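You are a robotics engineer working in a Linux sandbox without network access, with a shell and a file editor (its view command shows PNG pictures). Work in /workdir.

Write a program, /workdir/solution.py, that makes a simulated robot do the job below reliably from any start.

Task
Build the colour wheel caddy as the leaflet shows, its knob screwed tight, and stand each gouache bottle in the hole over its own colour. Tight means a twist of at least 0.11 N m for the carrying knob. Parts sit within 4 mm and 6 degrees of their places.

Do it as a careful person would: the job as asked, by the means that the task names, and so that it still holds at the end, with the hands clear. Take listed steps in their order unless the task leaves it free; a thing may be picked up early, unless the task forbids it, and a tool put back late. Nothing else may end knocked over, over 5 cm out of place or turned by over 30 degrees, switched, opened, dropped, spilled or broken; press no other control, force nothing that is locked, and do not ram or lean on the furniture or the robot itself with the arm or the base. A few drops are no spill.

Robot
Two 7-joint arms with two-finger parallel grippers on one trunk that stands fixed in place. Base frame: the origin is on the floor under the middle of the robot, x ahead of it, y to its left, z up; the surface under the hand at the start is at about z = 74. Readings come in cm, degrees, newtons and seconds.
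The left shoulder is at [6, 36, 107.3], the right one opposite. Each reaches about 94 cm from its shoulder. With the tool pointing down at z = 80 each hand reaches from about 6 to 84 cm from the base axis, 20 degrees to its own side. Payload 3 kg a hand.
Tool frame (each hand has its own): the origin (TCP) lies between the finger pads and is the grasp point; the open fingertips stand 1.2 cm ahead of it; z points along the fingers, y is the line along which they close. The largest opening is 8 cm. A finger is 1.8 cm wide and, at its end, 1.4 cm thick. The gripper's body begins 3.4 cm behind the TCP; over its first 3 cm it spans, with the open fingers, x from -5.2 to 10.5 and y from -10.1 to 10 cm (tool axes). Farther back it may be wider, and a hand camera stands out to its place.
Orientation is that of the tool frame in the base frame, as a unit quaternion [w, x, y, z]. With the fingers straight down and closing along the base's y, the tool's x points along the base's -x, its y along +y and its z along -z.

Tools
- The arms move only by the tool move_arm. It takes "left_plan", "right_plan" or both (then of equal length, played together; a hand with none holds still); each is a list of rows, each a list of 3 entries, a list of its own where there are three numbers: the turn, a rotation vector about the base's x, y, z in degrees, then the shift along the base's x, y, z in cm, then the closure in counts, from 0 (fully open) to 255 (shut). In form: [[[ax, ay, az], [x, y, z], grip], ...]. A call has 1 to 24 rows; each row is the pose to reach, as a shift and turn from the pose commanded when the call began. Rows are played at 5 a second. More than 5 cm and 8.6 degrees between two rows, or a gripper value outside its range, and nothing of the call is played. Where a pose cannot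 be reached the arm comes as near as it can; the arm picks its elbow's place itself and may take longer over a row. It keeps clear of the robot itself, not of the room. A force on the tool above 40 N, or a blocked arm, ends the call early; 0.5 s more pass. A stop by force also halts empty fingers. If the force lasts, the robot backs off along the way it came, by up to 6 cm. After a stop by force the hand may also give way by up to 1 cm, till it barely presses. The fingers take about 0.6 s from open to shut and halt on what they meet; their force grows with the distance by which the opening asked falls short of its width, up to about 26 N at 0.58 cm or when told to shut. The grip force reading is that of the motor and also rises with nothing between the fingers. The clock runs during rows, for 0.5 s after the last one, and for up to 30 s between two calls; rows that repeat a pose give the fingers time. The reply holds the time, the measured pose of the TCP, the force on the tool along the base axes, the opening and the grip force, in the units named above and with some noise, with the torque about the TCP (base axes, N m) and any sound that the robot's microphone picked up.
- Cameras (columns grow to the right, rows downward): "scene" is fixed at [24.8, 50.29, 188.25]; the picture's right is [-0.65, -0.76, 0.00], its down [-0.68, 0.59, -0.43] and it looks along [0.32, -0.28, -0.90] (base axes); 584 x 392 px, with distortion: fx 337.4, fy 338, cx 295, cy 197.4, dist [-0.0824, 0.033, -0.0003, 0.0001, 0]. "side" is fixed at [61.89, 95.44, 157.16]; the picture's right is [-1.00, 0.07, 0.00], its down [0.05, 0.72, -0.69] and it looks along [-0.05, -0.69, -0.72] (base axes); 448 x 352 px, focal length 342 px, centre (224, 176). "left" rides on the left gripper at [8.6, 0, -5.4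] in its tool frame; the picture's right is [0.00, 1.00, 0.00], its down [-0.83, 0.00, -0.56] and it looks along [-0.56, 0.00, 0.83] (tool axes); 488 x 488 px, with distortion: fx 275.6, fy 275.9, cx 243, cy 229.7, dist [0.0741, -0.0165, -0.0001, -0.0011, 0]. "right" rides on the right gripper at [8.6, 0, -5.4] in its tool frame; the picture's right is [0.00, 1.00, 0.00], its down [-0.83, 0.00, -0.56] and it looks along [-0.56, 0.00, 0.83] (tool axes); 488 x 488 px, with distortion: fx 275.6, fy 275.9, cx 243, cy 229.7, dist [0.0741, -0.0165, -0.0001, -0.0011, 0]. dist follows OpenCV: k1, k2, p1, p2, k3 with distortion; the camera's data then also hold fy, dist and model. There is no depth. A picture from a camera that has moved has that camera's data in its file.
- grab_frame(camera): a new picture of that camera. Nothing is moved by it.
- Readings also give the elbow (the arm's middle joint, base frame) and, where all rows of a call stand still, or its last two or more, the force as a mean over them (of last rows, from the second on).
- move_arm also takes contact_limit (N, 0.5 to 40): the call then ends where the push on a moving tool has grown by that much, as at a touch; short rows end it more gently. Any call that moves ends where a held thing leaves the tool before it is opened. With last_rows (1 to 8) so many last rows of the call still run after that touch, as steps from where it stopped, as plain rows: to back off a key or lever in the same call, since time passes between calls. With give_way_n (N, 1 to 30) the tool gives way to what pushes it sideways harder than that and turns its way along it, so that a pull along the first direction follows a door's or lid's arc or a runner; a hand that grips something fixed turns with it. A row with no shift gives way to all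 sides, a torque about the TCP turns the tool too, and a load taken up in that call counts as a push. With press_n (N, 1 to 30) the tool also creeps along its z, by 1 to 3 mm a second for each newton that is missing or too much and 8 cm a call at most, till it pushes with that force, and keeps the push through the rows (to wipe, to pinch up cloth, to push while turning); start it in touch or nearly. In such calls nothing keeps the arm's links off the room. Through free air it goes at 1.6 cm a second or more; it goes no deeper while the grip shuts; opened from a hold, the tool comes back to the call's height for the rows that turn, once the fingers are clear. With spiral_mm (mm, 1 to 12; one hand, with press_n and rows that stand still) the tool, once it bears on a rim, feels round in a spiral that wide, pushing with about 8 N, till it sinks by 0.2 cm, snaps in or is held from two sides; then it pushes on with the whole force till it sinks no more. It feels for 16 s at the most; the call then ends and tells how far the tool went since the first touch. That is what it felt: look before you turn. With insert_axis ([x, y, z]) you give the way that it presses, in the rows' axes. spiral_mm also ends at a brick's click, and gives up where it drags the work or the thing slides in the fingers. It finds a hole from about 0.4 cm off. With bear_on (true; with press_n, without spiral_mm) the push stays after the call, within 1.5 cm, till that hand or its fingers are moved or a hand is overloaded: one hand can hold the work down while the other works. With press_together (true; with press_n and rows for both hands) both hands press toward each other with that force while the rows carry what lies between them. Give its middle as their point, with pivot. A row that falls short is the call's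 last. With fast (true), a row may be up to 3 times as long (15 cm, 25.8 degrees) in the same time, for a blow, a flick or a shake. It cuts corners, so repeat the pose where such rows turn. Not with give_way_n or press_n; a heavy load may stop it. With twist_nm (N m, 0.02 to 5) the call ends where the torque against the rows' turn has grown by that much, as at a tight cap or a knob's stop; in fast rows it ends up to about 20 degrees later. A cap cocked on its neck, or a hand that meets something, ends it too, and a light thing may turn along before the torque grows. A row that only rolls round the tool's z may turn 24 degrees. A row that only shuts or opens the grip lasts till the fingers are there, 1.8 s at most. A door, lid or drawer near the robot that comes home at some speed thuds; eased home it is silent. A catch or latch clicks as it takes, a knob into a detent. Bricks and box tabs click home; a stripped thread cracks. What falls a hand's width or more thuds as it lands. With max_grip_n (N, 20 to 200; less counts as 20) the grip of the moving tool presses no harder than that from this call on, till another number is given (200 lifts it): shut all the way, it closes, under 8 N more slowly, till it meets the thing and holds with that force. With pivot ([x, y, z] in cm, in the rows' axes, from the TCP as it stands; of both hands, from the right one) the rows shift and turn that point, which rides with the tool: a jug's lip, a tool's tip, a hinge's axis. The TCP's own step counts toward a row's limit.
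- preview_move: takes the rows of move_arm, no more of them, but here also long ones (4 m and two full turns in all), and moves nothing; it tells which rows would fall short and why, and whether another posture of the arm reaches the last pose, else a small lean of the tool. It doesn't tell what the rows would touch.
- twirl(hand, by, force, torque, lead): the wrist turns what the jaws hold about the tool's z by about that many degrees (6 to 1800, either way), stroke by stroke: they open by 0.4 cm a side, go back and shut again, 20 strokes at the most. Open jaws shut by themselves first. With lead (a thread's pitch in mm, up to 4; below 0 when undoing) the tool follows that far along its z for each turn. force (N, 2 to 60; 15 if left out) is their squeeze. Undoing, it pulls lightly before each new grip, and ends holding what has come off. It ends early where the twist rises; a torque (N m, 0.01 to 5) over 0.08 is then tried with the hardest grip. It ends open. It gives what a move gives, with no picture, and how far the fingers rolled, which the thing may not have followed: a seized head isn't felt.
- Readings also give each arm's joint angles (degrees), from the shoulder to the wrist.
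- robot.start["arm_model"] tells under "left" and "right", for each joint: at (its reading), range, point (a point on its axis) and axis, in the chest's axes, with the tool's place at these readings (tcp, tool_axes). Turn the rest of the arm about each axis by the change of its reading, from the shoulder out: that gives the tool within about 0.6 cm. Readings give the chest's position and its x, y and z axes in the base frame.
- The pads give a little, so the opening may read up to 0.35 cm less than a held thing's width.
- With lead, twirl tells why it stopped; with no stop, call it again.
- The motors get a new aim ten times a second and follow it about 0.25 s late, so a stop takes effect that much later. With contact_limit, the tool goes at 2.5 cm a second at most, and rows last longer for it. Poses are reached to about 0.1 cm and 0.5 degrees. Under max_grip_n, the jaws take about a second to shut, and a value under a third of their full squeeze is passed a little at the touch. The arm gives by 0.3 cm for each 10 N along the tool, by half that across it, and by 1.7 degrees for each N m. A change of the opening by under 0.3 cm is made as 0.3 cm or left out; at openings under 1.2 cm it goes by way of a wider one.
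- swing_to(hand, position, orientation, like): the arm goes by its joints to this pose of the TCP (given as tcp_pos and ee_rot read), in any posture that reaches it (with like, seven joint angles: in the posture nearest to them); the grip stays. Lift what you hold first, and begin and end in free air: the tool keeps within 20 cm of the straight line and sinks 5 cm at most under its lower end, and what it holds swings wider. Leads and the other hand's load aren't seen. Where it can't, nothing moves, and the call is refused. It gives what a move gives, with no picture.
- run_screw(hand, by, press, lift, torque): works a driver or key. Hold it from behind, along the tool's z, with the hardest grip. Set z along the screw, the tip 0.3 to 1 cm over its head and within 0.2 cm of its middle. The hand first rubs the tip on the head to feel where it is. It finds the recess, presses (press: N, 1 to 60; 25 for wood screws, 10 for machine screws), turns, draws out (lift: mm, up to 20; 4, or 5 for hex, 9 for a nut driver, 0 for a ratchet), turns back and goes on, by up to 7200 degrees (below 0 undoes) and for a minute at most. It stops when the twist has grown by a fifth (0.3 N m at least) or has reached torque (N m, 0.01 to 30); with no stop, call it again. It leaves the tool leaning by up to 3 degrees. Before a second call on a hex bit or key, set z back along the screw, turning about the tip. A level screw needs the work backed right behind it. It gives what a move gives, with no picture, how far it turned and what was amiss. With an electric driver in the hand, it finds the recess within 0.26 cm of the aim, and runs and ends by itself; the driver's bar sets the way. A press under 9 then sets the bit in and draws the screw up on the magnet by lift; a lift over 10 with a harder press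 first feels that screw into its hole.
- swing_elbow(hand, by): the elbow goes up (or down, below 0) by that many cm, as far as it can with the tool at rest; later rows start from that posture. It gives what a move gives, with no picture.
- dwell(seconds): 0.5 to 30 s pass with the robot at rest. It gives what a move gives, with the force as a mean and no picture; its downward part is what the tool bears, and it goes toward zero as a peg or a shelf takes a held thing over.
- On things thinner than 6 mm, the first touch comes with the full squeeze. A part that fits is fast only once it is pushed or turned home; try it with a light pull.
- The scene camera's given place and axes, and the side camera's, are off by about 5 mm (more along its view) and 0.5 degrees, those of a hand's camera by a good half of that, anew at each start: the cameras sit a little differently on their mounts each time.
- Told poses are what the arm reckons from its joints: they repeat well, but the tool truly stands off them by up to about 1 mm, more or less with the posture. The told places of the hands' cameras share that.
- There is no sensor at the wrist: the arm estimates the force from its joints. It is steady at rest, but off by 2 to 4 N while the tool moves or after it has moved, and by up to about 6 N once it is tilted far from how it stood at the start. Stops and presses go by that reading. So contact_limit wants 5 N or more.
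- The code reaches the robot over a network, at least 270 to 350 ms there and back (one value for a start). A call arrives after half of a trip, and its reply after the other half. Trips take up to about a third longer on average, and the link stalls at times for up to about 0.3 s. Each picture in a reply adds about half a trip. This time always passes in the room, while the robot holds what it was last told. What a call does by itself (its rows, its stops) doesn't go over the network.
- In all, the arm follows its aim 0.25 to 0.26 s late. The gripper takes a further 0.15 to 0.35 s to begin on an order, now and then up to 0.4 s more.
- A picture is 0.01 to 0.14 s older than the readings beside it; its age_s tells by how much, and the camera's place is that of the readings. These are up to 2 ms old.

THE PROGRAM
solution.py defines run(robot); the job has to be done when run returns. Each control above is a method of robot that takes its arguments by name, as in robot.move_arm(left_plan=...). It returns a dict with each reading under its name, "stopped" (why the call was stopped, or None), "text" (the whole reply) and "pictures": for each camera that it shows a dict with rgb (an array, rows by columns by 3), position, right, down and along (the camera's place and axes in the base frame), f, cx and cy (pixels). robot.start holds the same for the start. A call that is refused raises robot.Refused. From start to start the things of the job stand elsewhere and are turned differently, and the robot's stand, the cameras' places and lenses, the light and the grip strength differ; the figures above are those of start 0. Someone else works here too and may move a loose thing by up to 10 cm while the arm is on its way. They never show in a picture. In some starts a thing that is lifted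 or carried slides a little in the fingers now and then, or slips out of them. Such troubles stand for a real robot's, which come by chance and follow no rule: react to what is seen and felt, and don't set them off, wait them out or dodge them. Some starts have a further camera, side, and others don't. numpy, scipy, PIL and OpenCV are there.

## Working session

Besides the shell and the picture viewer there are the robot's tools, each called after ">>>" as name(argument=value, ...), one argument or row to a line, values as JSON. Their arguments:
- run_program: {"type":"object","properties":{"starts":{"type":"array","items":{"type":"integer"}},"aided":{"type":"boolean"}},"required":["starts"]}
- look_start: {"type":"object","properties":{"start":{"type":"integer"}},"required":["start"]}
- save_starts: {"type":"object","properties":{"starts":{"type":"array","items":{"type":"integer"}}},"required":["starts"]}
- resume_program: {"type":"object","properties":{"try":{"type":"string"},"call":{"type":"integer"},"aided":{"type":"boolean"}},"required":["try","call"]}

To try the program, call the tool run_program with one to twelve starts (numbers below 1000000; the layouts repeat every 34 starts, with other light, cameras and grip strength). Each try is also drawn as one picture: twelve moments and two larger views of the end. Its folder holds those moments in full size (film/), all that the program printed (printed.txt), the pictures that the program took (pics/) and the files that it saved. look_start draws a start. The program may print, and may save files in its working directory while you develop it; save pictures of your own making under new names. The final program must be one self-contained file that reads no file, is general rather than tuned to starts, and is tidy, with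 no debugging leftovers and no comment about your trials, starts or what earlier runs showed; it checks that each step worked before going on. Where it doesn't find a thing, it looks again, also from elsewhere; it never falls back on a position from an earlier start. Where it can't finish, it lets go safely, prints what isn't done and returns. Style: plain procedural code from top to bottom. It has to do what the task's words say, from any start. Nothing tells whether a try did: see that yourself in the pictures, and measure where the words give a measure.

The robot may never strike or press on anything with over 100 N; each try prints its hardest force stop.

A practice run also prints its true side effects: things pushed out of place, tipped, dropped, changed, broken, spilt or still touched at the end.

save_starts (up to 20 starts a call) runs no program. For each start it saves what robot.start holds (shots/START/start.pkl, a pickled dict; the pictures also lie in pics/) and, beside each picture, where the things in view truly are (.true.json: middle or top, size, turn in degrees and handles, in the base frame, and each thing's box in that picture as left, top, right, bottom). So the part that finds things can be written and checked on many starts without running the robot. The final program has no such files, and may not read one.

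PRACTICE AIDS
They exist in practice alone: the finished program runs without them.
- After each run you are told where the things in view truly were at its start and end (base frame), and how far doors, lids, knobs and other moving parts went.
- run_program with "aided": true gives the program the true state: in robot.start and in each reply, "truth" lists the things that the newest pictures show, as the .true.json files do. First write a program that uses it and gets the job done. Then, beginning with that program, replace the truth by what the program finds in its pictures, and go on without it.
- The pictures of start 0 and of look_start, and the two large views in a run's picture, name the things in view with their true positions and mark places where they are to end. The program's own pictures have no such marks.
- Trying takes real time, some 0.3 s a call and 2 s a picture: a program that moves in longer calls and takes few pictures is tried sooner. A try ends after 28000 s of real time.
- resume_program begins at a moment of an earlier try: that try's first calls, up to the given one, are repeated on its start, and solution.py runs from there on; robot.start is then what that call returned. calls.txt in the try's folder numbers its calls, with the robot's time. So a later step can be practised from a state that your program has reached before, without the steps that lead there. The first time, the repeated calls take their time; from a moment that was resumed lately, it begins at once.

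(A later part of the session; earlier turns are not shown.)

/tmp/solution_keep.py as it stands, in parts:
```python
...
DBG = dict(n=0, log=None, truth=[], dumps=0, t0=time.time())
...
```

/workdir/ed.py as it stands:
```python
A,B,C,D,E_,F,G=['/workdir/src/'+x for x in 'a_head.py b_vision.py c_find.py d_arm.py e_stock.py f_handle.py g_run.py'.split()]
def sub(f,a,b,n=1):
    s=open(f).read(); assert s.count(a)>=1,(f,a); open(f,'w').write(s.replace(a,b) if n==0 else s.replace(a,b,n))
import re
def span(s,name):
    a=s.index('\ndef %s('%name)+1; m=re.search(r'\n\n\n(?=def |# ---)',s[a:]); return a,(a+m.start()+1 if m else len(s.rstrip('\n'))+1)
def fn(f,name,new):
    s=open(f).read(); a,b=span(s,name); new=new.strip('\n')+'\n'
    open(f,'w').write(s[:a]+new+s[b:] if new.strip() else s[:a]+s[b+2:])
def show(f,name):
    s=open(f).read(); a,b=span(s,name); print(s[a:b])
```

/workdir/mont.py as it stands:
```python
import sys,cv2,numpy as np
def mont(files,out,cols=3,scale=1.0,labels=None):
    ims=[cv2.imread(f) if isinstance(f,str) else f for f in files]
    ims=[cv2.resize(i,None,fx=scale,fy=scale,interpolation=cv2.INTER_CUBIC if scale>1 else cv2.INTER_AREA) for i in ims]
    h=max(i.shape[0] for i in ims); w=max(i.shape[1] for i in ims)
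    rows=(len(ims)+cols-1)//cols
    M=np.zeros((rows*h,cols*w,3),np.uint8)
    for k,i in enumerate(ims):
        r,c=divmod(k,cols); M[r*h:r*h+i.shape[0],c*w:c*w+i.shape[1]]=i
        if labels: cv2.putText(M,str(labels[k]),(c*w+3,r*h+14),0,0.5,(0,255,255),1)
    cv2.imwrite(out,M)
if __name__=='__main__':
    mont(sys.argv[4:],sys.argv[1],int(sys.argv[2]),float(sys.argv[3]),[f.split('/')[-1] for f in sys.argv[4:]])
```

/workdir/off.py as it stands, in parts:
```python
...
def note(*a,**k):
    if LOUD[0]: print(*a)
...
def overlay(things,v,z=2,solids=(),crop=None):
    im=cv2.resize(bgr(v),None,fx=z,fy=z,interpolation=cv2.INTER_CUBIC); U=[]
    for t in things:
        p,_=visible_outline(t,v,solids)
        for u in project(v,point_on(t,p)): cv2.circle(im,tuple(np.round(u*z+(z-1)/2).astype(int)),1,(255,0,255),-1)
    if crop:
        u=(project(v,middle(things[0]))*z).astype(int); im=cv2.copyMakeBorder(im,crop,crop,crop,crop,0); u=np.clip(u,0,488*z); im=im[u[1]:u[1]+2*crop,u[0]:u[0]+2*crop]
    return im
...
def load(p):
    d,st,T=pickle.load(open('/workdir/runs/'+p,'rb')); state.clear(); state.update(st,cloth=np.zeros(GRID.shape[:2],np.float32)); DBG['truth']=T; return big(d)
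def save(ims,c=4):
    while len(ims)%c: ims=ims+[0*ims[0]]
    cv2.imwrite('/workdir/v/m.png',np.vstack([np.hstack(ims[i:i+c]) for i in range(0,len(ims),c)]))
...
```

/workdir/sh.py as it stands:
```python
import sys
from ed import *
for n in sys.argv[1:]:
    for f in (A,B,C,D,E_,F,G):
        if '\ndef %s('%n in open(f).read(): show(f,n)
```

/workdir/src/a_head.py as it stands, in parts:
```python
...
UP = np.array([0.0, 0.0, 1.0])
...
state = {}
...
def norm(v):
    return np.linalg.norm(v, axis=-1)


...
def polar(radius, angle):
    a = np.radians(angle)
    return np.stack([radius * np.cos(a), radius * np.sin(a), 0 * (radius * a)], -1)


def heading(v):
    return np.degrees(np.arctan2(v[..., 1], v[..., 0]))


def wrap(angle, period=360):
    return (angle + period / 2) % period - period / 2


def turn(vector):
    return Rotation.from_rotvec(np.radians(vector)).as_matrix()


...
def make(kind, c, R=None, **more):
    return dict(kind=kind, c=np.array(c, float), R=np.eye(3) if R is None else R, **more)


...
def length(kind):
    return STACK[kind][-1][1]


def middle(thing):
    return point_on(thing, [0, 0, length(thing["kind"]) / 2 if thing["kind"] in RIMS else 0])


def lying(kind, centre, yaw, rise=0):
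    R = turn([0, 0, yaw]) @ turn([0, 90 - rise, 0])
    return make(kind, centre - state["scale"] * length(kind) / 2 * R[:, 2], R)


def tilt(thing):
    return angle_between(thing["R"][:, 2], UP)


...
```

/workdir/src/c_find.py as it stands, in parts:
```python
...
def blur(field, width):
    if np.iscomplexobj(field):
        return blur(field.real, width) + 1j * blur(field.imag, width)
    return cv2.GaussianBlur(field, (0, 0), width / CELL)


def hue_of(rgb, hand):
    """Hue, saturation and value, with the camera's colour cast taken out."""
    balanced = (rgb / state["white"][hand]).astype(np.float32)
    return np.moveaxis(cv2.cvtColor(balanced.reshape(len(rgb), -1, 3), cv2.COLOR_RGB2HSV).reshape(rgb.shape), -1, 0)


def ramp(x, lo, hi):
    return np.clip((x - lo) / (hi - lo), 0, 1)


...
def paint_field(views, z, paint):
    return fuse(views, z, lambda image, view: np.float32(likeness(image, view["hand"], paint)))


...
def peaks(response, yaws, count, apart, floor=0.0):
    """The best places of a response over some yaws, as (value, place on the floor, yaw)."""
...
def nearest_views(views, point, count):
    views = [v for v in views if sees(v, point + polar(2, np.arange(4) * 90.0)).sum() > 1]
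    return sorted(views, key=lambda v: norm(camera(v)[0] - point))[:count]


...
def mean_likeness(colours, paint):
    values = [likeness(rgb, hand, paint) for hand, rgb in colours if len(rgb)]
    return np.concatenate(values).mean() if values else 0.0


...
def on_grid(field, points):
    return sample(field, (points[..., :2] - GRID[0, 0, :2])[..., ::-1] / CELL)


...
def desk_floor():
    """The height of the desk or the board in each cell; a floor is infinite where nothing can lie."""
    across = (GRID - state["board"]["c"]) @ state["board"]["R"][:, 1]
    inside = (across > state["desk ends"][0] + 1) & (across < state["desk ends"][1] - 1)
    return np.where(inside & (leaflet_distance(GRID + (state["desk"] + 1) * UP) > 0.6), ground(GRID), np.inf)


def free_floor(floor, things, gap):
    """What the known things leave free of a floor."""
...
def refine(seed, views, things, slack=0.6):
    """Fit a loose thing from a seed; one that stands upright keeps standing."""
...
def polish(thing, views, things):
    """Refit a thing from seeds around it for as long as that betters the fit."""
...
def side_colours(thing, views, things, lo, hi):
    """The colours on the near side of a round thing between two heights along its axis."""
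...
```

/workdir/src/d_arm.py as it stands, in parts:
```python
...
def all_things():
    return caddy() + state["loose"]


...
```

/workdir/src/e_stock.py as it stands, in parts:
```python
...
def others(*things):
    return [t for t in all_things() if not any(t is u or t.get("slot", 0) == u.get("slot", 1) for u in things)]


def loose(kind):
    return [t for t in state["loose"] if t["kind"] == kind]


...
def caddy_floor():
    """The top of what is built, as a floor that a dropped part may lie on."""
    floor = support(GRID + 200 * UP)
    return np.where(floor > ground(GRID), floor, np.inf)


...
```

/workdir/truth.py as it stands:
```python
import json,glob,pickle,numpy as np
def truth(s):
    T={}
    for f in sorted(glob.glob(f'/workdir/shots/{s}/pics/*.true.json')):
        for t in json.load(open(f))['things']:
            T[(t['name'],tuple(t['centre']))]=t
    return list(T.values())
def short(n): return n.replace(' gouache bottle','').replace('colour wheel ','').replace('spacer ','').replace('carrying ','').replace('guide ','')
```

View /workdir/v/m.png

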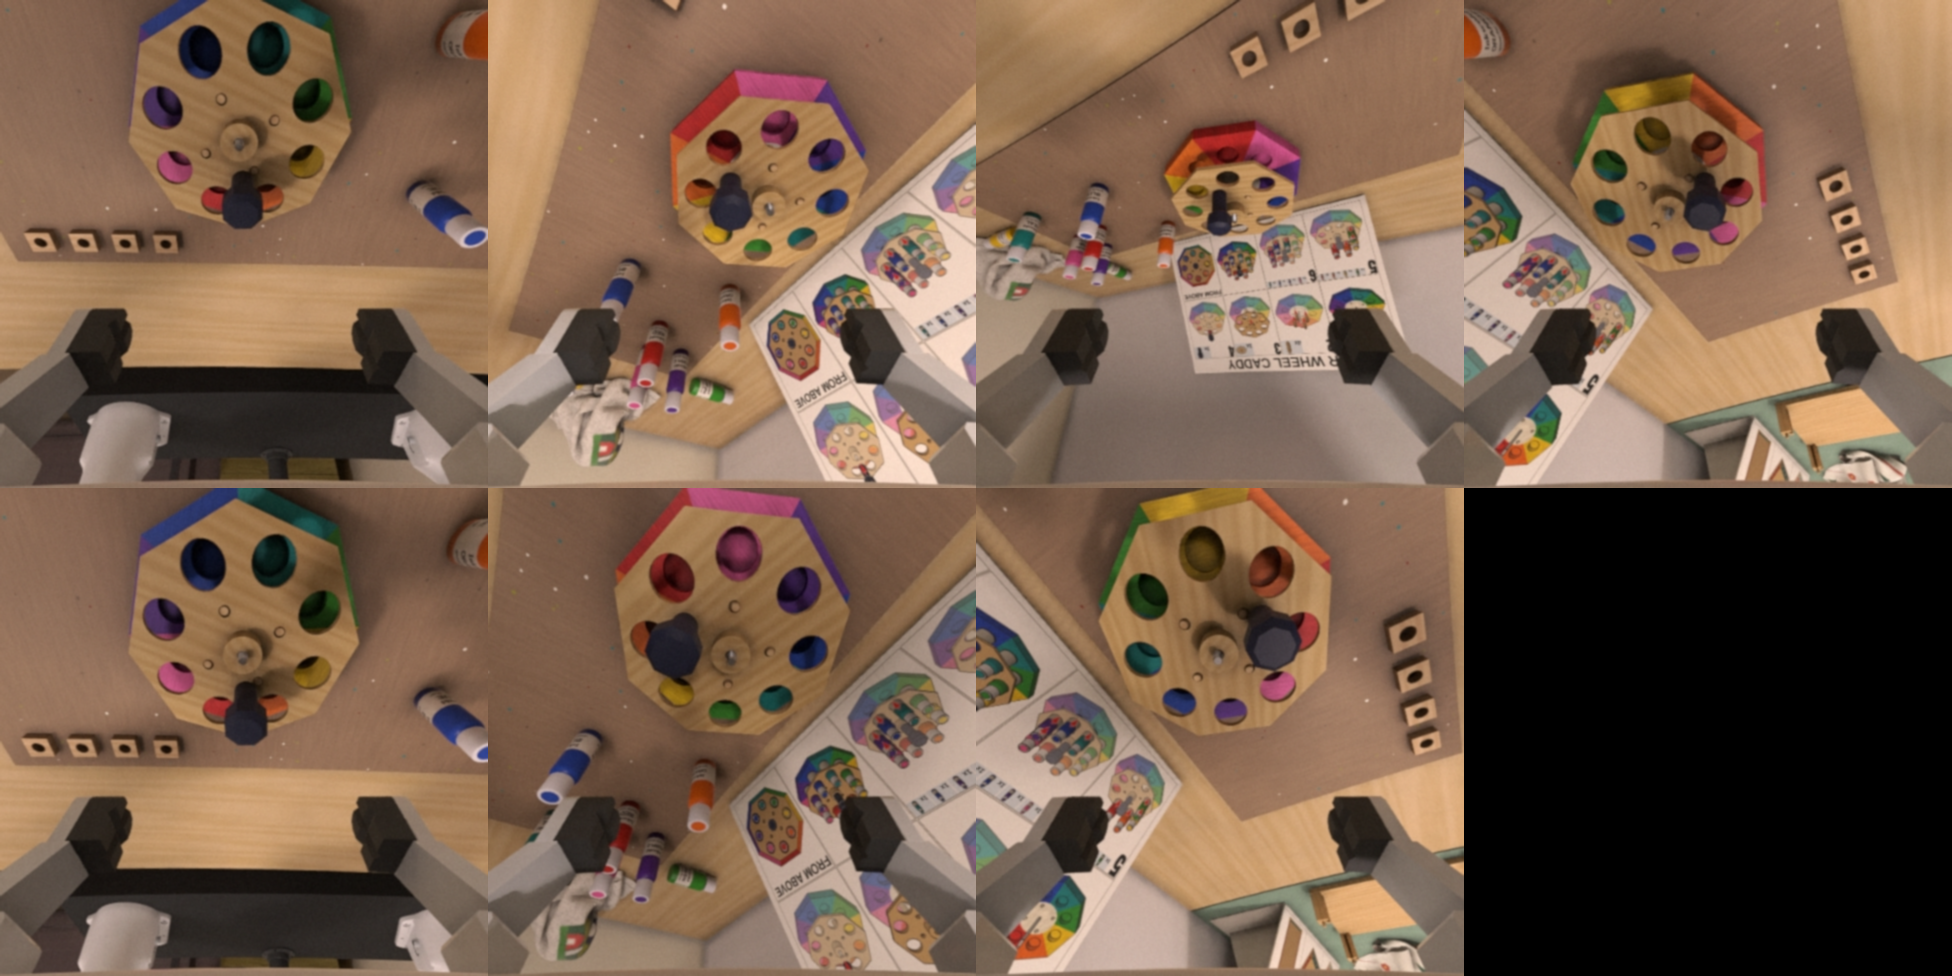

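```bash
cd /workdir && python3 sh.py likeness paint_field peaks hue_of fuse mean_likeness && cat > t51.py <<'E'
from off import *
for p in sys.argv[1:]:
    V=load(p); T=[x for x in DBG['truth'] if 'knob' in x['name']][0]; print(p,T['centre'],T['tilt'])
    things=all_things()
    for floor in (desk_floor(),caddy_floor()):
        scale, seeds, free = state["scale"], [], free_floor(floor, things, 0.5)
        for height in (2.2,5.5):
            blurred = blur(paint_field(V, floor.min() + height, "navy"), 1.2)
            print(height,[(round(v,2),f) for v,f,_ in peaks(lambda R: blurred, [0], 3, 5, free)], 'at truth',on_grid(blurred,np.array(T['centre'])[None]))
    k=refine(make('knob',np.array(T['centre'])-3.25*scale*UP),V,things,0.9)
    print(middle(k),k['score'],mean_likeness(side_colours(k, V, things, 0.4, 2) + side_colours(k, V, things, 4.3, 5.8), "navy"))
    for h,rgb in side_colours(k, V, things, 4.3, 5.8):
        if len(rgb): print(np.median(rgb,0),np.median(np.array(hue_of(rgb,h)),1),state['white'][h])
E
python3 t51.py 034_start154/d_recover_0536.pkl 034_start157/d_recover_0566.pkl 034_start142/d_recover_0701.pkl
```

```text
def likeness(rgb, hand, paint):
    """From 0 to 1, how much pixels look like a paint, the white of a label or the knob's navy."""
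    hue, saturation, value = hue_of(rgb, hand)
    if paint == "white":
        return ramp(saturation, 0.4, 0.25)
    if paint == "wood":
        return ramp(np.abs(wrap(hue - 34)), 24, 16) * ramp(saturation, 0.18, 0.28) * ramp(saturation, 0.9, 0.8)
    if paint == "navy":
        return ramp(value, 0.55, 0.4) * ramp(np.abs(wrap(hue - 245)), 75, 45) * ramp(saturation, 0.66, 0.56)
    off = np.abs(wrap(hue - HUE[paint]))
    if HUE[paint] < 60:
        return ramp(off, 18, 10) * ramp(saturation + 0.1 * (paint == "red"), 0.58, 0.72)
    return ramp(off, 28, 16) * ramp(saturation, 0.3, 0.45)

def paint_field(views, z, paint):
    return fuse(views, z, lambda image, view: np.float32(likeness(image, view["hand"], paint)))

def peaks(response, yaws, count, apart, floor=0.0):
    """The best places of a response over some yaws, as (value, place on the floor, yaw)."""
    best, best_yaw = np.full(GRID.shape[:2], -9.0), np.zeros(GRID.shape[:2])
    for yaw in yaws:
        value = response(turn([0, 0, yaw]))
        best_yaw[value > best] = yaw
        best = np.maximum(best, value)
    floor = np.broadcast_to(floor, best.shape)
    best, found = np.where(np.isfinite(floor), best, -9.0), []
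    while len(found) < count and best.max() > -9:
        i, j = np.unravel_index(best.argmax(), best.shape)
        found.append((best[i, j], GRID[i, j] + floor[i, j] * UP, best_yaw[i, j]))
        cv2.circle(best, (int(j), int(i)), int(apart / CELL), -9.0, -1)
    return found

def hue_of(rgb, hand):
    """Hue, saturation and value, with the camera's colour cast taken out."""
    balanced = (rgb / state["white"][hand]).astype(np.float32)
    return np.moveaxis(cv2.cvtColor(balanced.reshape(len(rgb), -1, 3), cv2.COLOR_RGB2HSV).reshape(rgb.shape), -1, 0)

def fuse(views, z, feature):
    """The mean over the views of a feature of their plan views at the level z."""
    total, trust = None, np.full(GRID.shape[:2], 0.05, np.float32)
    for view in views:
        cells = view_window(view)
        image, weight = plan_view(view, z, cells)
        value = feature(image, view)
        if total is None:
            total = np.zeros(GRID.shape[:2] + value.shape[2:], value.dtype)
        total[cells] += (value.T * weight.T).T
        trust[cells] += weight
    return (total.T / trust.T).T

def mean_likeness(colours, paint):
    values = [likeness(rgb, hand, paint) for hand, rgb in colours if len(rgb)]
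    return np.concatenate(values).mean() if values else 0.0

034_start154/d_recover_0536.pkl [69.7, 9.6, 84.3] 0
2.2 [(np.float64(0.2), array([62.6 ,  9.6 , 74.83])), (np.float64(0.11), array([65.6 , -9.2 , 74.83])), (np.float64(0.1), array([ 65.2 , -14.2 ,  74.83]))] at truth [0.04]
5.5 [(np.float64(0.17), array([ 79.8 , -25.6 ,  74.83])), (np.float64(0.1), array([87.8 , -9.6 , 74.23])), (np.float64(0.09), array([63.  ,  8.6 , 74.83]))] at truth [0.15]
2.2 [(np.float64(0.46), array([69.4 ,  9.8 , 81.27])), (np.float64(0.09), array([76.2 , 15.  , 81.27])), (np.float64(0.04), array([73.  ,  6.2 , 81.27]))] at truth [0.46]
5.5 [(np.float64(0.58), array([69.6 ,  9.6 , 81.27])), (np.float64(0.06), array([77.2 , 14.  , 81.27])), (np.float64(0.04), array([83.8 ,  7.4 , 81.27]))] at truth [0.58]
[69.62  9.61 84.43] 0.5454294108420874 0.31293043
[46.74 34.22 32.01] [34.37  0.17  0.25] [185.34 162.16 146.97]
[43.13 35.72 36.92] [271.68   0.16   0.26] [185.34 162.16 146.97]
[33.17 25.7  26.22] [283.74   0.19   0.19] [185.34 162.16 146.97]
[32.08 25.37 25.48] [298.68   0.15   0.18] [185.34 162.16 146.97]
[47.52 38.58 42.61] [258.68   0.22   0.29] [185.34 162.16 146.97]
[33.31 25.85 27.33] [311.53   0.16   0.19] [185.34 162.16 146.97]
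034_start157/d_recover_0566.pkl [41.3, 12.7, 77.1] 180
2.2 [(np.float64(0.49), array([41.2, 12.8, 73.8])), (np.float64(0.22), array([ 85.4, -24. ,  73.8])), (np.float64(0.17), array([81.6, 11.2, 74.4]))] at truth [0.48]
5.5 [(np.float64(0.43), array([41.4, 13. , 73.8])), (np.float64(0.2), array([ 81.4, -18.8,  74.4])), (np.float64(0.17), array([22. , 18.8, 73.8]))] at truth [0.42]
2.2 [(np.float64(0.19), array([64.8,  6.2, 81.2])), (np.float64(0.11), array([75. ,  9.8, 81.2])), (np.float64(0.11), array([60. ,  7.8, 81.2]))] at truth [0.11]
5.5 [(np.float64(0.12), array([64. ,  6. , 81.2])), (np.float64(0.05), array([73.4,  9. , 81.2])), (np.float64(0.05), array([59.6,  8.4, 81.2]))] at truth [0.02]
[41.23 12.68 76.69] 0.30433051837978176 0.61278635
[42.39 39.17 44.53] [256.48   0.18   0.19] [254.32 253.86 234.95]
[55.87 53.82 62.39] [243.7    0.21   0.27] [254.32 253.86 234.95]
[51.53 47.48 47.62] [267.6    0.12   0.21] [254.32 253.86 234.95]
[54.2  50.17 53.77] [262.14   0.14   0.23] [254.32 253.86 234.95]
[55.09 50.27 49.02] [147.09   0.14   0.22] [254.32 253.86 234.95]
034_start142/d_recover_0701.pkl [64.3, 13.3, 78.3] 0
2.2 [(np.float64(0.4), array([ 39.8 , -11.2 ,  74.45])), (np.float64(0.38), array([64.6 , 14.  , 75.05])), (np.float64(0.16), array([ 93.2 , -15.4 ,  74.45]))] at truth [0.36]
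5.5 [(np.float64(0.63), array([64.4 , 13.4 , 75.05])), (np.float64(0.32), array([44.  , -9.2 , 74.45])), (np.float64(0.18), array([ 86.  , -10.8 ,  74.45]))] at truth [0.63]
2.2 [(np.float64(0.06), array([64.  ,  8.8 , 81.84])), (np.float64(0.06), array([64.6 , -8.4 , 81.84])), (np.float64(0.04), array([60.2 , -6.  , 81.84]))] at truth [0.24]
5.5 [(np.float64(0.08), array([62.6 ,  8.6 , 81.84])), (np.float64(0.05), array([62.8 , -7.4 , 81.84])), (np.float64(0.04), array([67.6 ,  7.6 , 81.84]))] at truth [0.03]
[64.38 13.26 78.38] 0.7297364576896809 0.31024718
[42.22 35.08 44.17] [261.09   0.22   0.21] [226.13 213.04 210.25]
[37.67 29.91 29.01] [27.71  0.23  0.17] [226.13 213.04 210.25]
[41.81 33.76 35.13] [267.71   0.17   0.19] [226.13 213.04 210.25]
[32.74 26.29 31.6 ] [289.03   0.21   0.15] [226.13 213.04 210.25]
[28.81 22.19 25.62] [288.09   0.21   0.13] [226.13 213.04 210.25]
[39.97 34.06 40.82] [254.74   0.25   0.2 ] [226.13 213.04 210.25]
```

```bash
cd /workdir && ls runs/0[23]*/d_survey*.pkl | wc -l && cat > t52.py <<'E'
from off import *
seen=set()
for p in sorted(glob.glob('runs/0[23]*/d_survey*.pkl'),reverse=True):
    s=p.split('_start')[1].split('/')[0]
    if s in seen: continue
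    seen.add(s)
    try: V=load(p[5:])
    except Exception as e: continue
    K=loose('knob')
    if not K: print(s,'no knob'); continue
    k=K[0]; th=others(k)
    C=side_colours(k, V, th, 0.4, 2) + side_colours(k, V, th, 4.3, 5.8)
    B=np.concatenate([rgb/state['white'][h] for h,rgb in C if len(rgb)])
    warm=(B[:,0]-B[:,2])/B.max(1); H=np.concatenate([hue_of(rgb,h) for h,rgb in C if len(rgb)],1)
    print(s,'tilt %.0f score %.2f like %.2f'%(tilt(k),k['score'],mean_likeness(C,'navy')),'warm',np.percentile(warm,[10,50,90]),'val',np.percentile(H[2],[10,50,90]),'sat',np.percentile(H[1],[10,50,90]),flush=True)
E
python3 t52.py | sort -k7 -n | awk 'NR<=22 || NR%6==0'
```

```text
93
157 no knob
21 tilt 78 score 0.39 like 0.81 warm [-0.35 -0.27  0.17] val [0.23 0.33 0.44] sat [0.18 0.28 0.35]
13 tilt 77 score 0.47 like 0.85 warm [-0.3  -0.25  0.13] val [0.2  0.29 0.38] sat [0.19 0.26 0.31]
67 tilt 69 score 0.53 like 0.85 warm [-0.38 -0.31 -0.07] val [0.2  0.32 0.44] sat [0.2  0.31 0.38]
31 tilt 81 score 0.80 like 0.90 warm [-0.39 -0.33 -0.27] val [0.25 0.37 0.45] sat [0.27 0.33 0.39]
65 tilt 80 score 0.43 like 0.92 warm [-0.39 -0.32 -0.07] val [0.25 0.32 0.44] sat [0.1  0.32 0.39]
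150 tilt 80 score 0.80 like 0.94 warm [-0.35 -0.31 -0.23] val [0.22 0.33 0.44] sat [0.24 0.31 0.36]
4 tilt 81 score 0.81 like 0.94 warm [-0.38 -0.33 -0.28] val [0.27 0.33 0.42] sat [0.28 0.33 0.39]
23 tilt 79 score 0.72 like 0.95 warm [-0.36 -0.32 -0.24] val [0.25 0.32 0.43] sat [0.24 0.32 0.36]
68 tilt 81 score 0.81 like 0.96 warm [-0.37 -0.32 -0.25] val [0.2  0.3  0.42] sat [0.25 0.32 0.37]
102 tilt 81 score 0.79 like 0.97 warm [-0.32 -0.27 -0.22] val [0.22 0.29 0.41] sat [0.23 0.27 0.32]
11 tilt 81 score 0.81 like 0.97 warm [-0.35 -0.3  -0.22] val [0.21 0.29 0.37] sat [0.25 0.31 0.36]
113 tilt 81 score 0.83 like 0.97 warm [-0.33 -0.26 -0.18] val [0.24 0.31 0.39] sat [0.23 0.29 0.35]
142 tilt 81 score 0.83 like 0.97 warm [-0.32 -0.27 -0.21] val [0.23 0.3  0.4 ] sat [0.24 0.3  0.33]
143 tilt 73 score 0.79 like 0.97 warm [-0.38 -0.34 -0.29] val [0.25 0.34 0.4 ] sat [0.3  0.34 0.38]
19 tilt 80 score 0.78 like 0.97 warm [-0.36 -0.31 -0.26] val [0.27 0.33 0.42] sat [0.26 0.31 0.36]
22 tilt 81 score 0.77 like 0.97 warm [-0.35 -0.31 -0.24] val [0.19 0.27 0.39] sat [0.25 0.31 0.35]
33 tilt 81 score 0.79 like 0.97 warm [-0.41 -0.36 -0.27] val [0.19 0.29 0.38] sat [0.27 0.36 0.41]
35 tilt 80 score 0.80 like 0.97 warm [-0.34 -0.29 -0.24] val [0.23 0.28 0.38] sat [0.24 0.29 0.34]
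1 tilt 80 score 0.73 like 0.98 warm [-0.36 -0.33 -0.27] val [0.23 0.29 0.38] sat [0.27 0.33 0.37]
137 tilt 81 score 0.78 like 0.98 warm [-0.35 -0.3  -0.24] val [0.24 0.3  0.38] sat [0.26 0.31 0.35]
16 tilt 81 score 0.81 like 0.98 warm [-0.35 -0.31 -0.26] val [0.23 0.28 0.39] sat [0.27 0.33 0.36]
3 tilt 74 score 0.79 like 0.98 warm [-0.35 -0.3  -0.24] val [0.24 0.33 0.4 ] sat [0.25 0.31 0.35]
0 tilt 81 score 0.77 like 0.99 warm [-0.3  -0.25 -0.19] val [0.15 0.27 0.38] sat [0.21 0.26 0.3 ]
154 tilt 81 score 0.79 like 0.99 warm [-0.34 -0.3  -0.22] val [0.18 0.24 0.31] sat [0.24 0.3  0.34]
37 tilt 73 score 0.76 like 0.99 warm [-0.38 -0.34 -0.25] val [0.22 0.32 0.39] sat [0.26 0.34 0.38]
76 tilt 81 score 0.69 like 0.99 warm [-0.35 -0.3  -0.19] val [0.2  0.26 0.35] sat [0.22 0.3  0.35]
14 tilt 79 score 0.78 like 1.00 warm [-0.35 -0.31 -0.25] val [0.22 0.32 0.38] sat [0.25 0.31 0.35]
2 tilt 80 score 0.82 like 1.00 warm [-0.34 -0.3  -0.22] val [0.2  0.26 0.37] sat [0.23 0.3  0.34]
43 tilt 81 score 0.76 like 1.00 warm [-0.37 -0.32 -0.26] val [0.22 0.26 0.36] sat [0.27 0.33 0.37]
8 tilt 81 score 0.73 like 1.00 warm [-0.41 -0.37 -0.3 ] val [0.21 0.28 0.33] sat [0.3  0.37 0.41]
```

```bash
cd /workdir && python3 sh.py outline visible_outline faces fit && cat > t53.py <<'E'
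from off import *
V=load('034_start157/d_recover_0566.pkl'); T=[x for x in DBG['truth'] if 'knob' in x['name']][0]
things=all_things(); s=state['scale']
k=refine(make('knob',np.array(T['centre'])+3.25*s*UP,turn([180,0,0])),V,things,0.9)
print(middle(k),k['score'],mean_likeness(side_colours(k, V, things, 0.4, 2) + side_colours(k, V, things, 4.3, 5.8), "navy"))
ims=[overlay([k],v,4,crop=200) for v in nearest_views(V,middle(k),4)]
V=load(glob.glob('runs/034_start157/d_survey*')[0][5:]); T=[x for x in DBG['truth'] if 'knob' in x['name']][0]; print(T)
k=make('knob',np.array(T['centre'])-3.25*s*UP)
ims+=[overlay([k],v,4,crop=200) for v in nearest_views(V,middle(k),4)]
save(ims,4)
E
python3 t53.py
```

```text
def outline(kind, eye):
    """Points and tangents of the edges that show from an eye, both in the thing's own frame."""
    if kind == "base":
        parts = octagon(BASE_APOTHEM, 0) + [circle([0, 0, 0], 4.365, 32)]
        parts += [line(polar(4.6, a), polar(11.2, a), 8) for a in np.arange(8) * 45 + 22.5]
        parts += [circle(c, 1.641, 12) for c in polar(BOTTLE_RING, np.arange(8) * 45)]
        parts += [circle(c, 0.404, 10) for c in polar(PIN_RING, np.arange(4) * 90 + 45)]
    elif kind == "plate":
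        parts = octagon(PLATE_APOTHEM, 0) + [circle([0, 0, BOSS], 1.59, 20), circle([0, 0, BOSS], 0.433, 10)]
        parts += [circle(c, PLATE_HOLE, 16) for c in polar(BOTTLE_RING, np.arange(8) * 45)]
        parts += [circle(c, 0.46, 10) for c in polar(PIN_RING, np.arange(4) * 90 + 45)]
    elif kind == "board":
        corners = np.array([[1, 1, 0], [-1, 1, 0], [-1, -1, 0], [1, -1, 0], [1, 1, 0]]) * [*BOARD_HALF, 0]
        parts = [line(a, b, int(norm(b - a))) for a, b in zip(corners, corners[1:])]
    elif kind == "leaflet":
        corners = np.array([[0, 1, 1], [0, 1, 0], [0, -1, 0], [0, -1, 1]]) * [0, LEAFLET_HALF, LEAFLET_TALL]
        parts = [line(a, b, 40) for a, b in zip(corners / state["scale"], corners[1:] / state["scale"])]
    else:
        parts = [circle([0, 0, z], r, int(8 + 10 * r)) for z, r in RIMS[kind]]
        away = norm(flat(eye))
        for a, b, r in STACK[kind]:
            if away > r:
                spread = np.degrees(np.arccos(r / away))
                for side in polar(r, heading(eye) + np.array([-spread, spread])):
                    parts.append(line(side + (a + 0.15) * UP, side + (b - 0.15) * UP, int(1 + 2.5 * (b - a))))
    points, tangents = (np.concatenate(p) for p in zip(*parts))
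    keep = faces(kind, points, eye)
    return points[keep], tangents[keep]

def visible_outline(thing, view, solids):
    eye = (camera(view)[0] - thing["c"]) @ thing["R"] / state["scale"]
    points, tangents = outline(thing["kind"], eye)
    keep = sees(view, point_on(thing, points), solids)
    return points[keep], tangents[keep]

def faces(kind, points, eye):
    """Which points on a thing it does not hide itself from an eye, all in its own frame."""
    return ~hidden(points, eye, [(a * UP, UP, b - a, r, ()) for a, b, r in STACK[kind]], 0.02)

def fit(thing, views, shift, twist, reaches, solids=()):
    """Pull a thing's outline onto the edges in the views.

    shift and twist tell how far it may be off along and about the robot's axes. The result's
    "score" is the share of its outline that lies on edges.
    """
    spread, x = np.r_[np.ones(3) * shift, np.ones(3) * twist], np.zeros(6)
    free, start = np.flatnonzero(spread), middle(thing)

    def posed(x):
        spin = turn(x[3:])
        return dict(thing, c=start + x[:3] + spin @ (thing["c"] - start), R=spin @ thing["R"])

    def misses(moved, found):
        return np.concatenate([((project(v, point_on(moved, p)) - uv) * n).sum(1) for v, p, uv, n, _ in found])

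    result = dict(thing, score=0.0, seen=0)
    for reach in reaches:
        found = []
        for view in views:
            points, tangents = visible_outline(result, view, solids)
            if len(points) > 3:
                found.append((view, points, *find_edges(view, point_on(result, points), tangents @ result["R"].T, reach)))
        if not found:
            return dict(result, score=0.0, seen=0)
        strength, miss = np.concatenate([f[4] for f in found]), misses(result, found)
        J = np.stack([(misses(posed(x + 1e-3 * np.eye(6)[i]), found) - miss) * 1e3 for i in free], 1)
        prior, step = np.diag(4 / spread[free] ** 2), np.zeros(len(free))
        for _ in range(6):
            w = strength / (1 + ((miss + J @ step) / (reach / 3)) ** 2) ** 2
            step = -np.linalg.solve(J.T @ (J * w[:, None]) + prior, J.T @ (w * miss) + prior @ x[free])
        x[free] += step
        result = dict(posed(x), seen=len(miss), score=np.mean(strength * np.exp(-(miss + J @ step) ** 2)))
    return result

[41.3  12.71 77.08] 0.8354500306028267 0.3159674
{'name': 'carrying knob', 'centre': [56.3, -12.0, 76.1], 'size': [3.5, 3.5, 6.4], 'yaw': 14.0, 'tilt': 80, 'foot_top_z': [73.3, 78.8]}
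```

View /workdir/v/m.png

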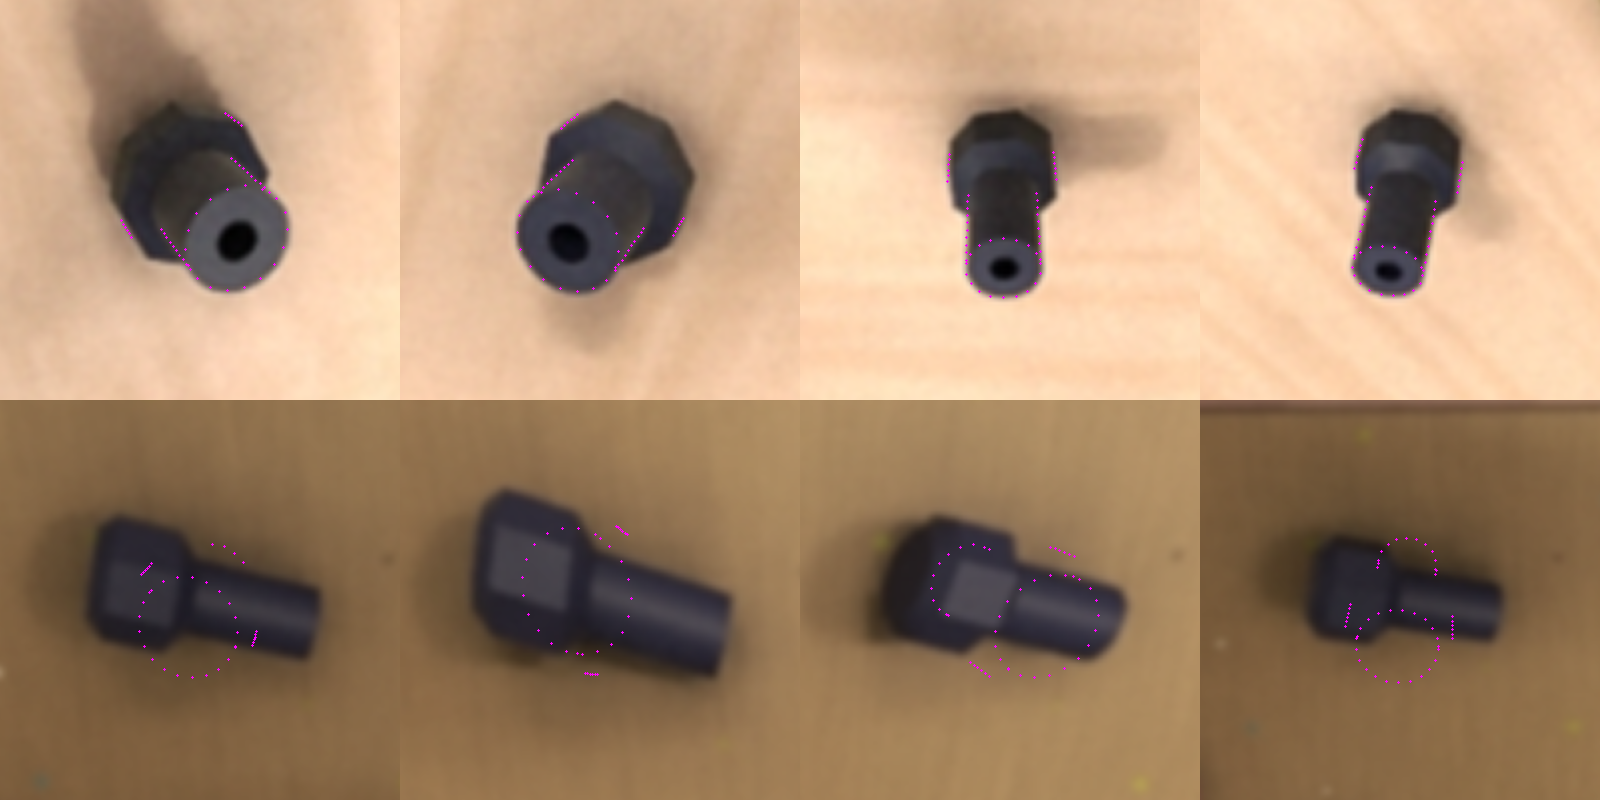

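```bash
cd /workdir && cat > e.py <<'E'
from ed import *
sub(C,'''        return ramp(value, 0.55, 0.4) * ramp(np.abs(wrap(hue - 245)), 75, 45) * ramp(saturation, 0.66, 0.56)''',
'''        bluish = ramp(value, 0.55, 0.4) * ramp(np.abs(wrap(hue - 245)), 75, 45) * ramp(saturation, 0.66, 0.56)
        return np.maximum(bluish, ramp(value, 0.36, 0.28) * ramp(saturation, 0.33, 0.23))''') if 'hue - 245' in open(C).read() else sub(B,'''        return ramp(value, 0.55, 0.4) * ramp(np.abs(wrap(hue - 245)), 75, 45) * ramp(saturation, 0.66, 0.56)''',
'''        bluish = ramp(value, 0.55, 0.4) * ramp(np.abs(wrap(hue - 245)), 75, 45) * ramp(saturation, 0.66, 0.56)
        return np.maximum(bluish, ramp(value, 0.36, 0.28) * ramp(saturation, 0.33, 0.23))''')
E
cat ed.py; grep -n "bluish" src/*.py || python3 e.py; grep -n bluish src/*.py; cat > t53.py <<'E'
from off import *
for p in sys.argv[1:]:
    V=load(glob.glob(p)[-1][5:]); T=[x for x in DBG['truth'] if 'knob' in x['name']][0]; print(p,T['centre'],T['tilt'],T['yaw'])
    things=[t for t in all_things() if t['kind']!='knob']; floor=desk_floor()
    scale, seeds, free = state["scale"], [], free_floor(floor, things, 0.5)
    blurred = blur(paint_field(V, floor.min() + 2.2, "navy"), 1.2)
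    P=peaks(lambda R: blurred, [0], 3, 5, free); print([(round(v,2),f) for v,f,_ in P])
    foot=min(P,key=lambda p:norm(p[1]-T['centre']))[1]
    for yaw in np.arange(0,360,30.):
        k=refine(lying("knob", foot + 1.5 * scale * UP - polar(0.9, yaw), yaw, 10),V,things,0.9)
        k2=polish(k,V,things) if k['score']>.25 else k
        print(yaw,middle(k),'%.0f %.2f'%(heading(k['R'][:,2]),k['score']),'like %.2f'%mean_likeness(side_colours(k, V, things, 0.4, 2) + side_colours(k, V, things, 4.3, 5.8), "navy"),'pol %.2f'%k2['score'])
E
python3 t53.py 'runs/034_start157/d_survey*' 'runs/0*_start21/d_survey*' 'runs/0*_start65/d_survey*'
```

```text
A,B,C,D,E_,F,G=['/workdir/src/'+x for x in 'a_head.py b_vision.py c_find.py d_arm.py e_stock.py f_handle.py g_run.py'.split()]
def sub(f,a,b,n=1):
    s=open(f).read(); assert s.count(a)>=1,(f,a); open(f,'w').write(s.replace(a,b) if n==0 else s.replace(a,b,n))
import re
def span(s,name):
    a=s.index('\ndef %s('%name)+1; m=re.search(r'\n\n\n(?=def |# ---)',s[a:]); return a,(a+m.start()+1 if m else len(s.rstrip('\n'))+1)
def fn(f,name,new):
    s=open(f).read(); a,b=span(s,name); new=new.strip('\n')+'\n'
    open(f,'w').write(s[:a]+new+s[b:] if new.strip() else s[:a]+s[b+2:])
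def show(f,name):
    s=open(f).read(); a,b=span(s,name); print(s[a:b])
src/c_find.py:71:        bluish = ramp(value, 0.55, 0.4) * ramp(np.abs(wrap(hue - 245)), 75, 45) * ramp(saturation, 0.66, 0.56)
src/c_find.py:72:        return np.maximum(bluish, ramp(value, 0.36, 0.28) * ramp(saturation, 0.33, 0.23))
runs/034_start157/d_survey* [56.3, -12.0, 76.1] 80 14.0
[(np.float64(0.76), array([ 56. , -13.2,  74.4])), (np.float64(0.33), array([ 85.4, -26. ,  73.8])), (np.float64(0.21), array([56.6, -8.2, 74.4]))]
0.0 [ 54.48 -13.63  75.52] 1 0.19 like 0.48 pol 0.19
30.0 [ 55.18 -13.72  75.69] 26 0.15 like 0.43 pol 0.15
60.0 [ 55.54 -13.69  76.04] 59 0.18 like 0.52 pol 0.18
90.0 [ 56.07 -13.99  75.49] 88 0.21 like 0.53 pol 0.21
120.0 [ 56.44 -14.04  75.75] 116 0.18 like 0.49 pol 0.18
150.0 [ 57.05 -14.18  75.71] 153 0.19 like 0.48 pol 0.19
180.0 [ 57.4  -13.62  75.8 ] 175 0.19 like 0.48 pol 0.19
210.0 [ 57.13 -12.65  76.24] -146 0.24 like 0.48 pol 0.24
240.0 [ 56.56 -12.04  76.13] -114 0.42 like 0.77 pol 0.74
270.0 [ 55.91 -11.88  76.07] -93 0.40 like 0.76 pol 0.74
300.0 [ 55.37 -12.31  75.65] -63 0.23 like 0.49 pol 0.23
330.0 [ 54.67 -12.72  75.41] -32 0.19 like 0.47 pol 0.19
runs/0*_start21/d_survey* [56.3, -12.0, 76.1] 80 14.0
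[(np.float64(0.78), array([ 56.  , -13.2 ,  74.44])), (np.float64(0.47), array([ 85.4 , -26.2 ,  73.84])), (np.float64(0.33), array([105.2 , -10.6 ,  73.84]))]
0.0 [ 54.51 -13.51  75.52] -2 0.18 like 0.48 pol 0.18
30.0 [ 55.17 -13.64  76.  ] 29 0.14 like 0.47 pol 0.14
60.0 [ 55.68 -13.82  76.36] 62 0.15 like 0.52 pol 0.15
90.0 [ 56.03 -14.15  75.93] 88 0.19 like 0.53 pol 0.19
120.0 [ 56.52 -14.37  75.79] 119 0.17 like 0.48 pol 0.17
150.0 [ 56.59 -13.99  76.05] 152 0.14 like 0.45 pol 0.14
180.0 [ 57.11 -13.32  75.63] 177 0.16 like 0.47 pol 0.16
210.0 [ 57.14 -12.59  76.34] -144 0.23 like 0.48 pol 0.23
240.0 [ 56.63 -12.07  76.17] -117 0.36 like 0.77 pol 0.68
270.0 [ 56.03 -11.87  76.04] -96 0.38 like 0.84 pol 0.69
300.0 [ 55.26 -12.31  75.78] -62 0.23 like 0.49 pol 0.23
330.0 [ 54.79 -12.74  75.36] -32 0.17 like 0.48 pol 0.17
runs/0*_start65/d_survey* [39.8, -11.1, 76.6] 80 122.0
[(np.float64(0.76), array([106.2 , -24.6 ,  74.91])), (np.float64(0.74), array([ 39.  , -12.  ,  74.91])), (np.float64(0.63), array([105.8 , -31.  ,  74.91]))]
0.0 [ 38.05 -11.92  76.43] -3 0.14 like 0.44 pol 0.14
30.0 [ 38.3  -12.51  76.45] 30 0.15 like 0.51 pol 0.15
60.0 [ 38.55 -12.71  76.15] 57 0.23 like 0.56 pol 0.23
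90.0 [ 38.98 -13.03  76.32] 92 0.21 like 0.54 pol 0.21
120.0 [ 39.57 -13.65  76.26] 123 0.26 like 0.51 pol 0.26
150.0 [ 40.05 -12.97  76.09] 146 0.20 like 0.48 pol 0.20
180.0 [ 40.07 -12.23  76.63] -177 0.21 like 0.48 pol 0.21
210.0 [ 40.1  -11.39  76.66] -145 0.38 like 0.74 pol 0.38
240.0 [ 39.79 -11.07  76.6 ] -132 0.72 like 0.98 pol 0.72
270.0 [ 38.9  -10.99  76.17] -96 0.25 like 0.52 pol 0.31
300.0 [ 38.3  -10.95  75.85] -63 0.18 like 0.47 pol 0.18
330.0 [ 37.8  -11.65  76.1 ] -34 0.18 like 0.46 pol 0.18
```

```bash
cd /workdir && cat > e.py <<'E'
from ed import *
fn(C,'find_knob','''
def find_knob(views, things, floor):
    def merit(knob):
        return knob["score"] * mean_likeness(side_colours(knob, views, things, 0.4, 2) + side_colours(knob, views, things, 4.3, 5.8), "navy")

    scale, seeds, free = state["scale"], [], free_floor(floor, things, 0.5)
    for height in (2.2, 5.5):
        blurred = blur(paint_field(views, floor.min() + height, "navy"), 1.2)
        for value, foot, _ in peaks(lambda R: blurred, [0], 4, 5, free):
            if value > 0.25 and height < 3:
                seeds += [lying("knob", foot + 1.5 * scale * UP - polar(1.1, yaw), yaw, 10) for yaw in np.arange(0, 360, 20.0)]
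            elif value > 0.25:
                seeds += [make("knob", foot), make("knob", foot + length("knob") * scale * UP, turn([180, 0, 0]))]
    fits = sorted((refine(seed, views, things, 0.9) for seed in seeds), key=merit)
    fits = sorted((polish(knob, views, things) for knob in fits[-3:]), key=merit)
    note("knob merits", [(middle(k).round(1), round(tilt(k)), round(merit(k), 2)) for k in fits[-1:]])  #D
    return [knob for knob in fits[-1:] if merit(knob) > 0.35]
''')
E
python3 e.py; cat > t54.py <<'E'
from off import *
import off
seen=set(); L=[]
for p in sorted(glob.glob('runs/0[23]*/d_survey*.pkl'),reverse=True):
    s=p.split('_start')[1].split('/')[0]
    if s not in seen: seen.add(s); L.append(p)
L=['runs/034_start154/d_recover_0536.pkl','runs/034_start157/d_recover_0566.pkl','runs/034_start142/d_recover_0701.pkl']+L
N=[]
off.note=lambda *a,**k:N.append(a[1])
for p in L[int(sys.argv[1])::2]:
    V=load(p[5:]); T=[x for x in DBG['truth'] if 'knob' in x['name']]
    if not T: continue
    things=[t for t in all_things() if t['kind']!='knob']; N.clear(); t0=time.time()
    k=find_knob(V,things,caddy_floor() if '154/d_rec' in p else desk_floor()); t1=time.time()-t0
    find_knob(V,things+k,desk_floor())
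    print(p[5:18],'true',N[0][0][2],'err %.2f'%norm(N[0][0][0]-T[0]['centre']),'false',N[1][0][2] if N[1] else 0,N[1][0][0] if N[1] else '','%.0fs'%t1,flush=True)
E
(python3 t54.py 0 > v/a0.txt & python3 t54.py 1 > v/a1.txt; wait); cat v/a0.txt v/a1.txt | sort -k3 -n | head -8; echo; cat v/a0.txt v/a1.txt | sort -k7 -nr | head -6; cat v/a0.txt v/a1.txt | sort -k5 -nr | head -3
```

```text
Still running in the background as job /tmp/bash_jobs.1000/bb5f0ba7a044 (pid 8999).
```

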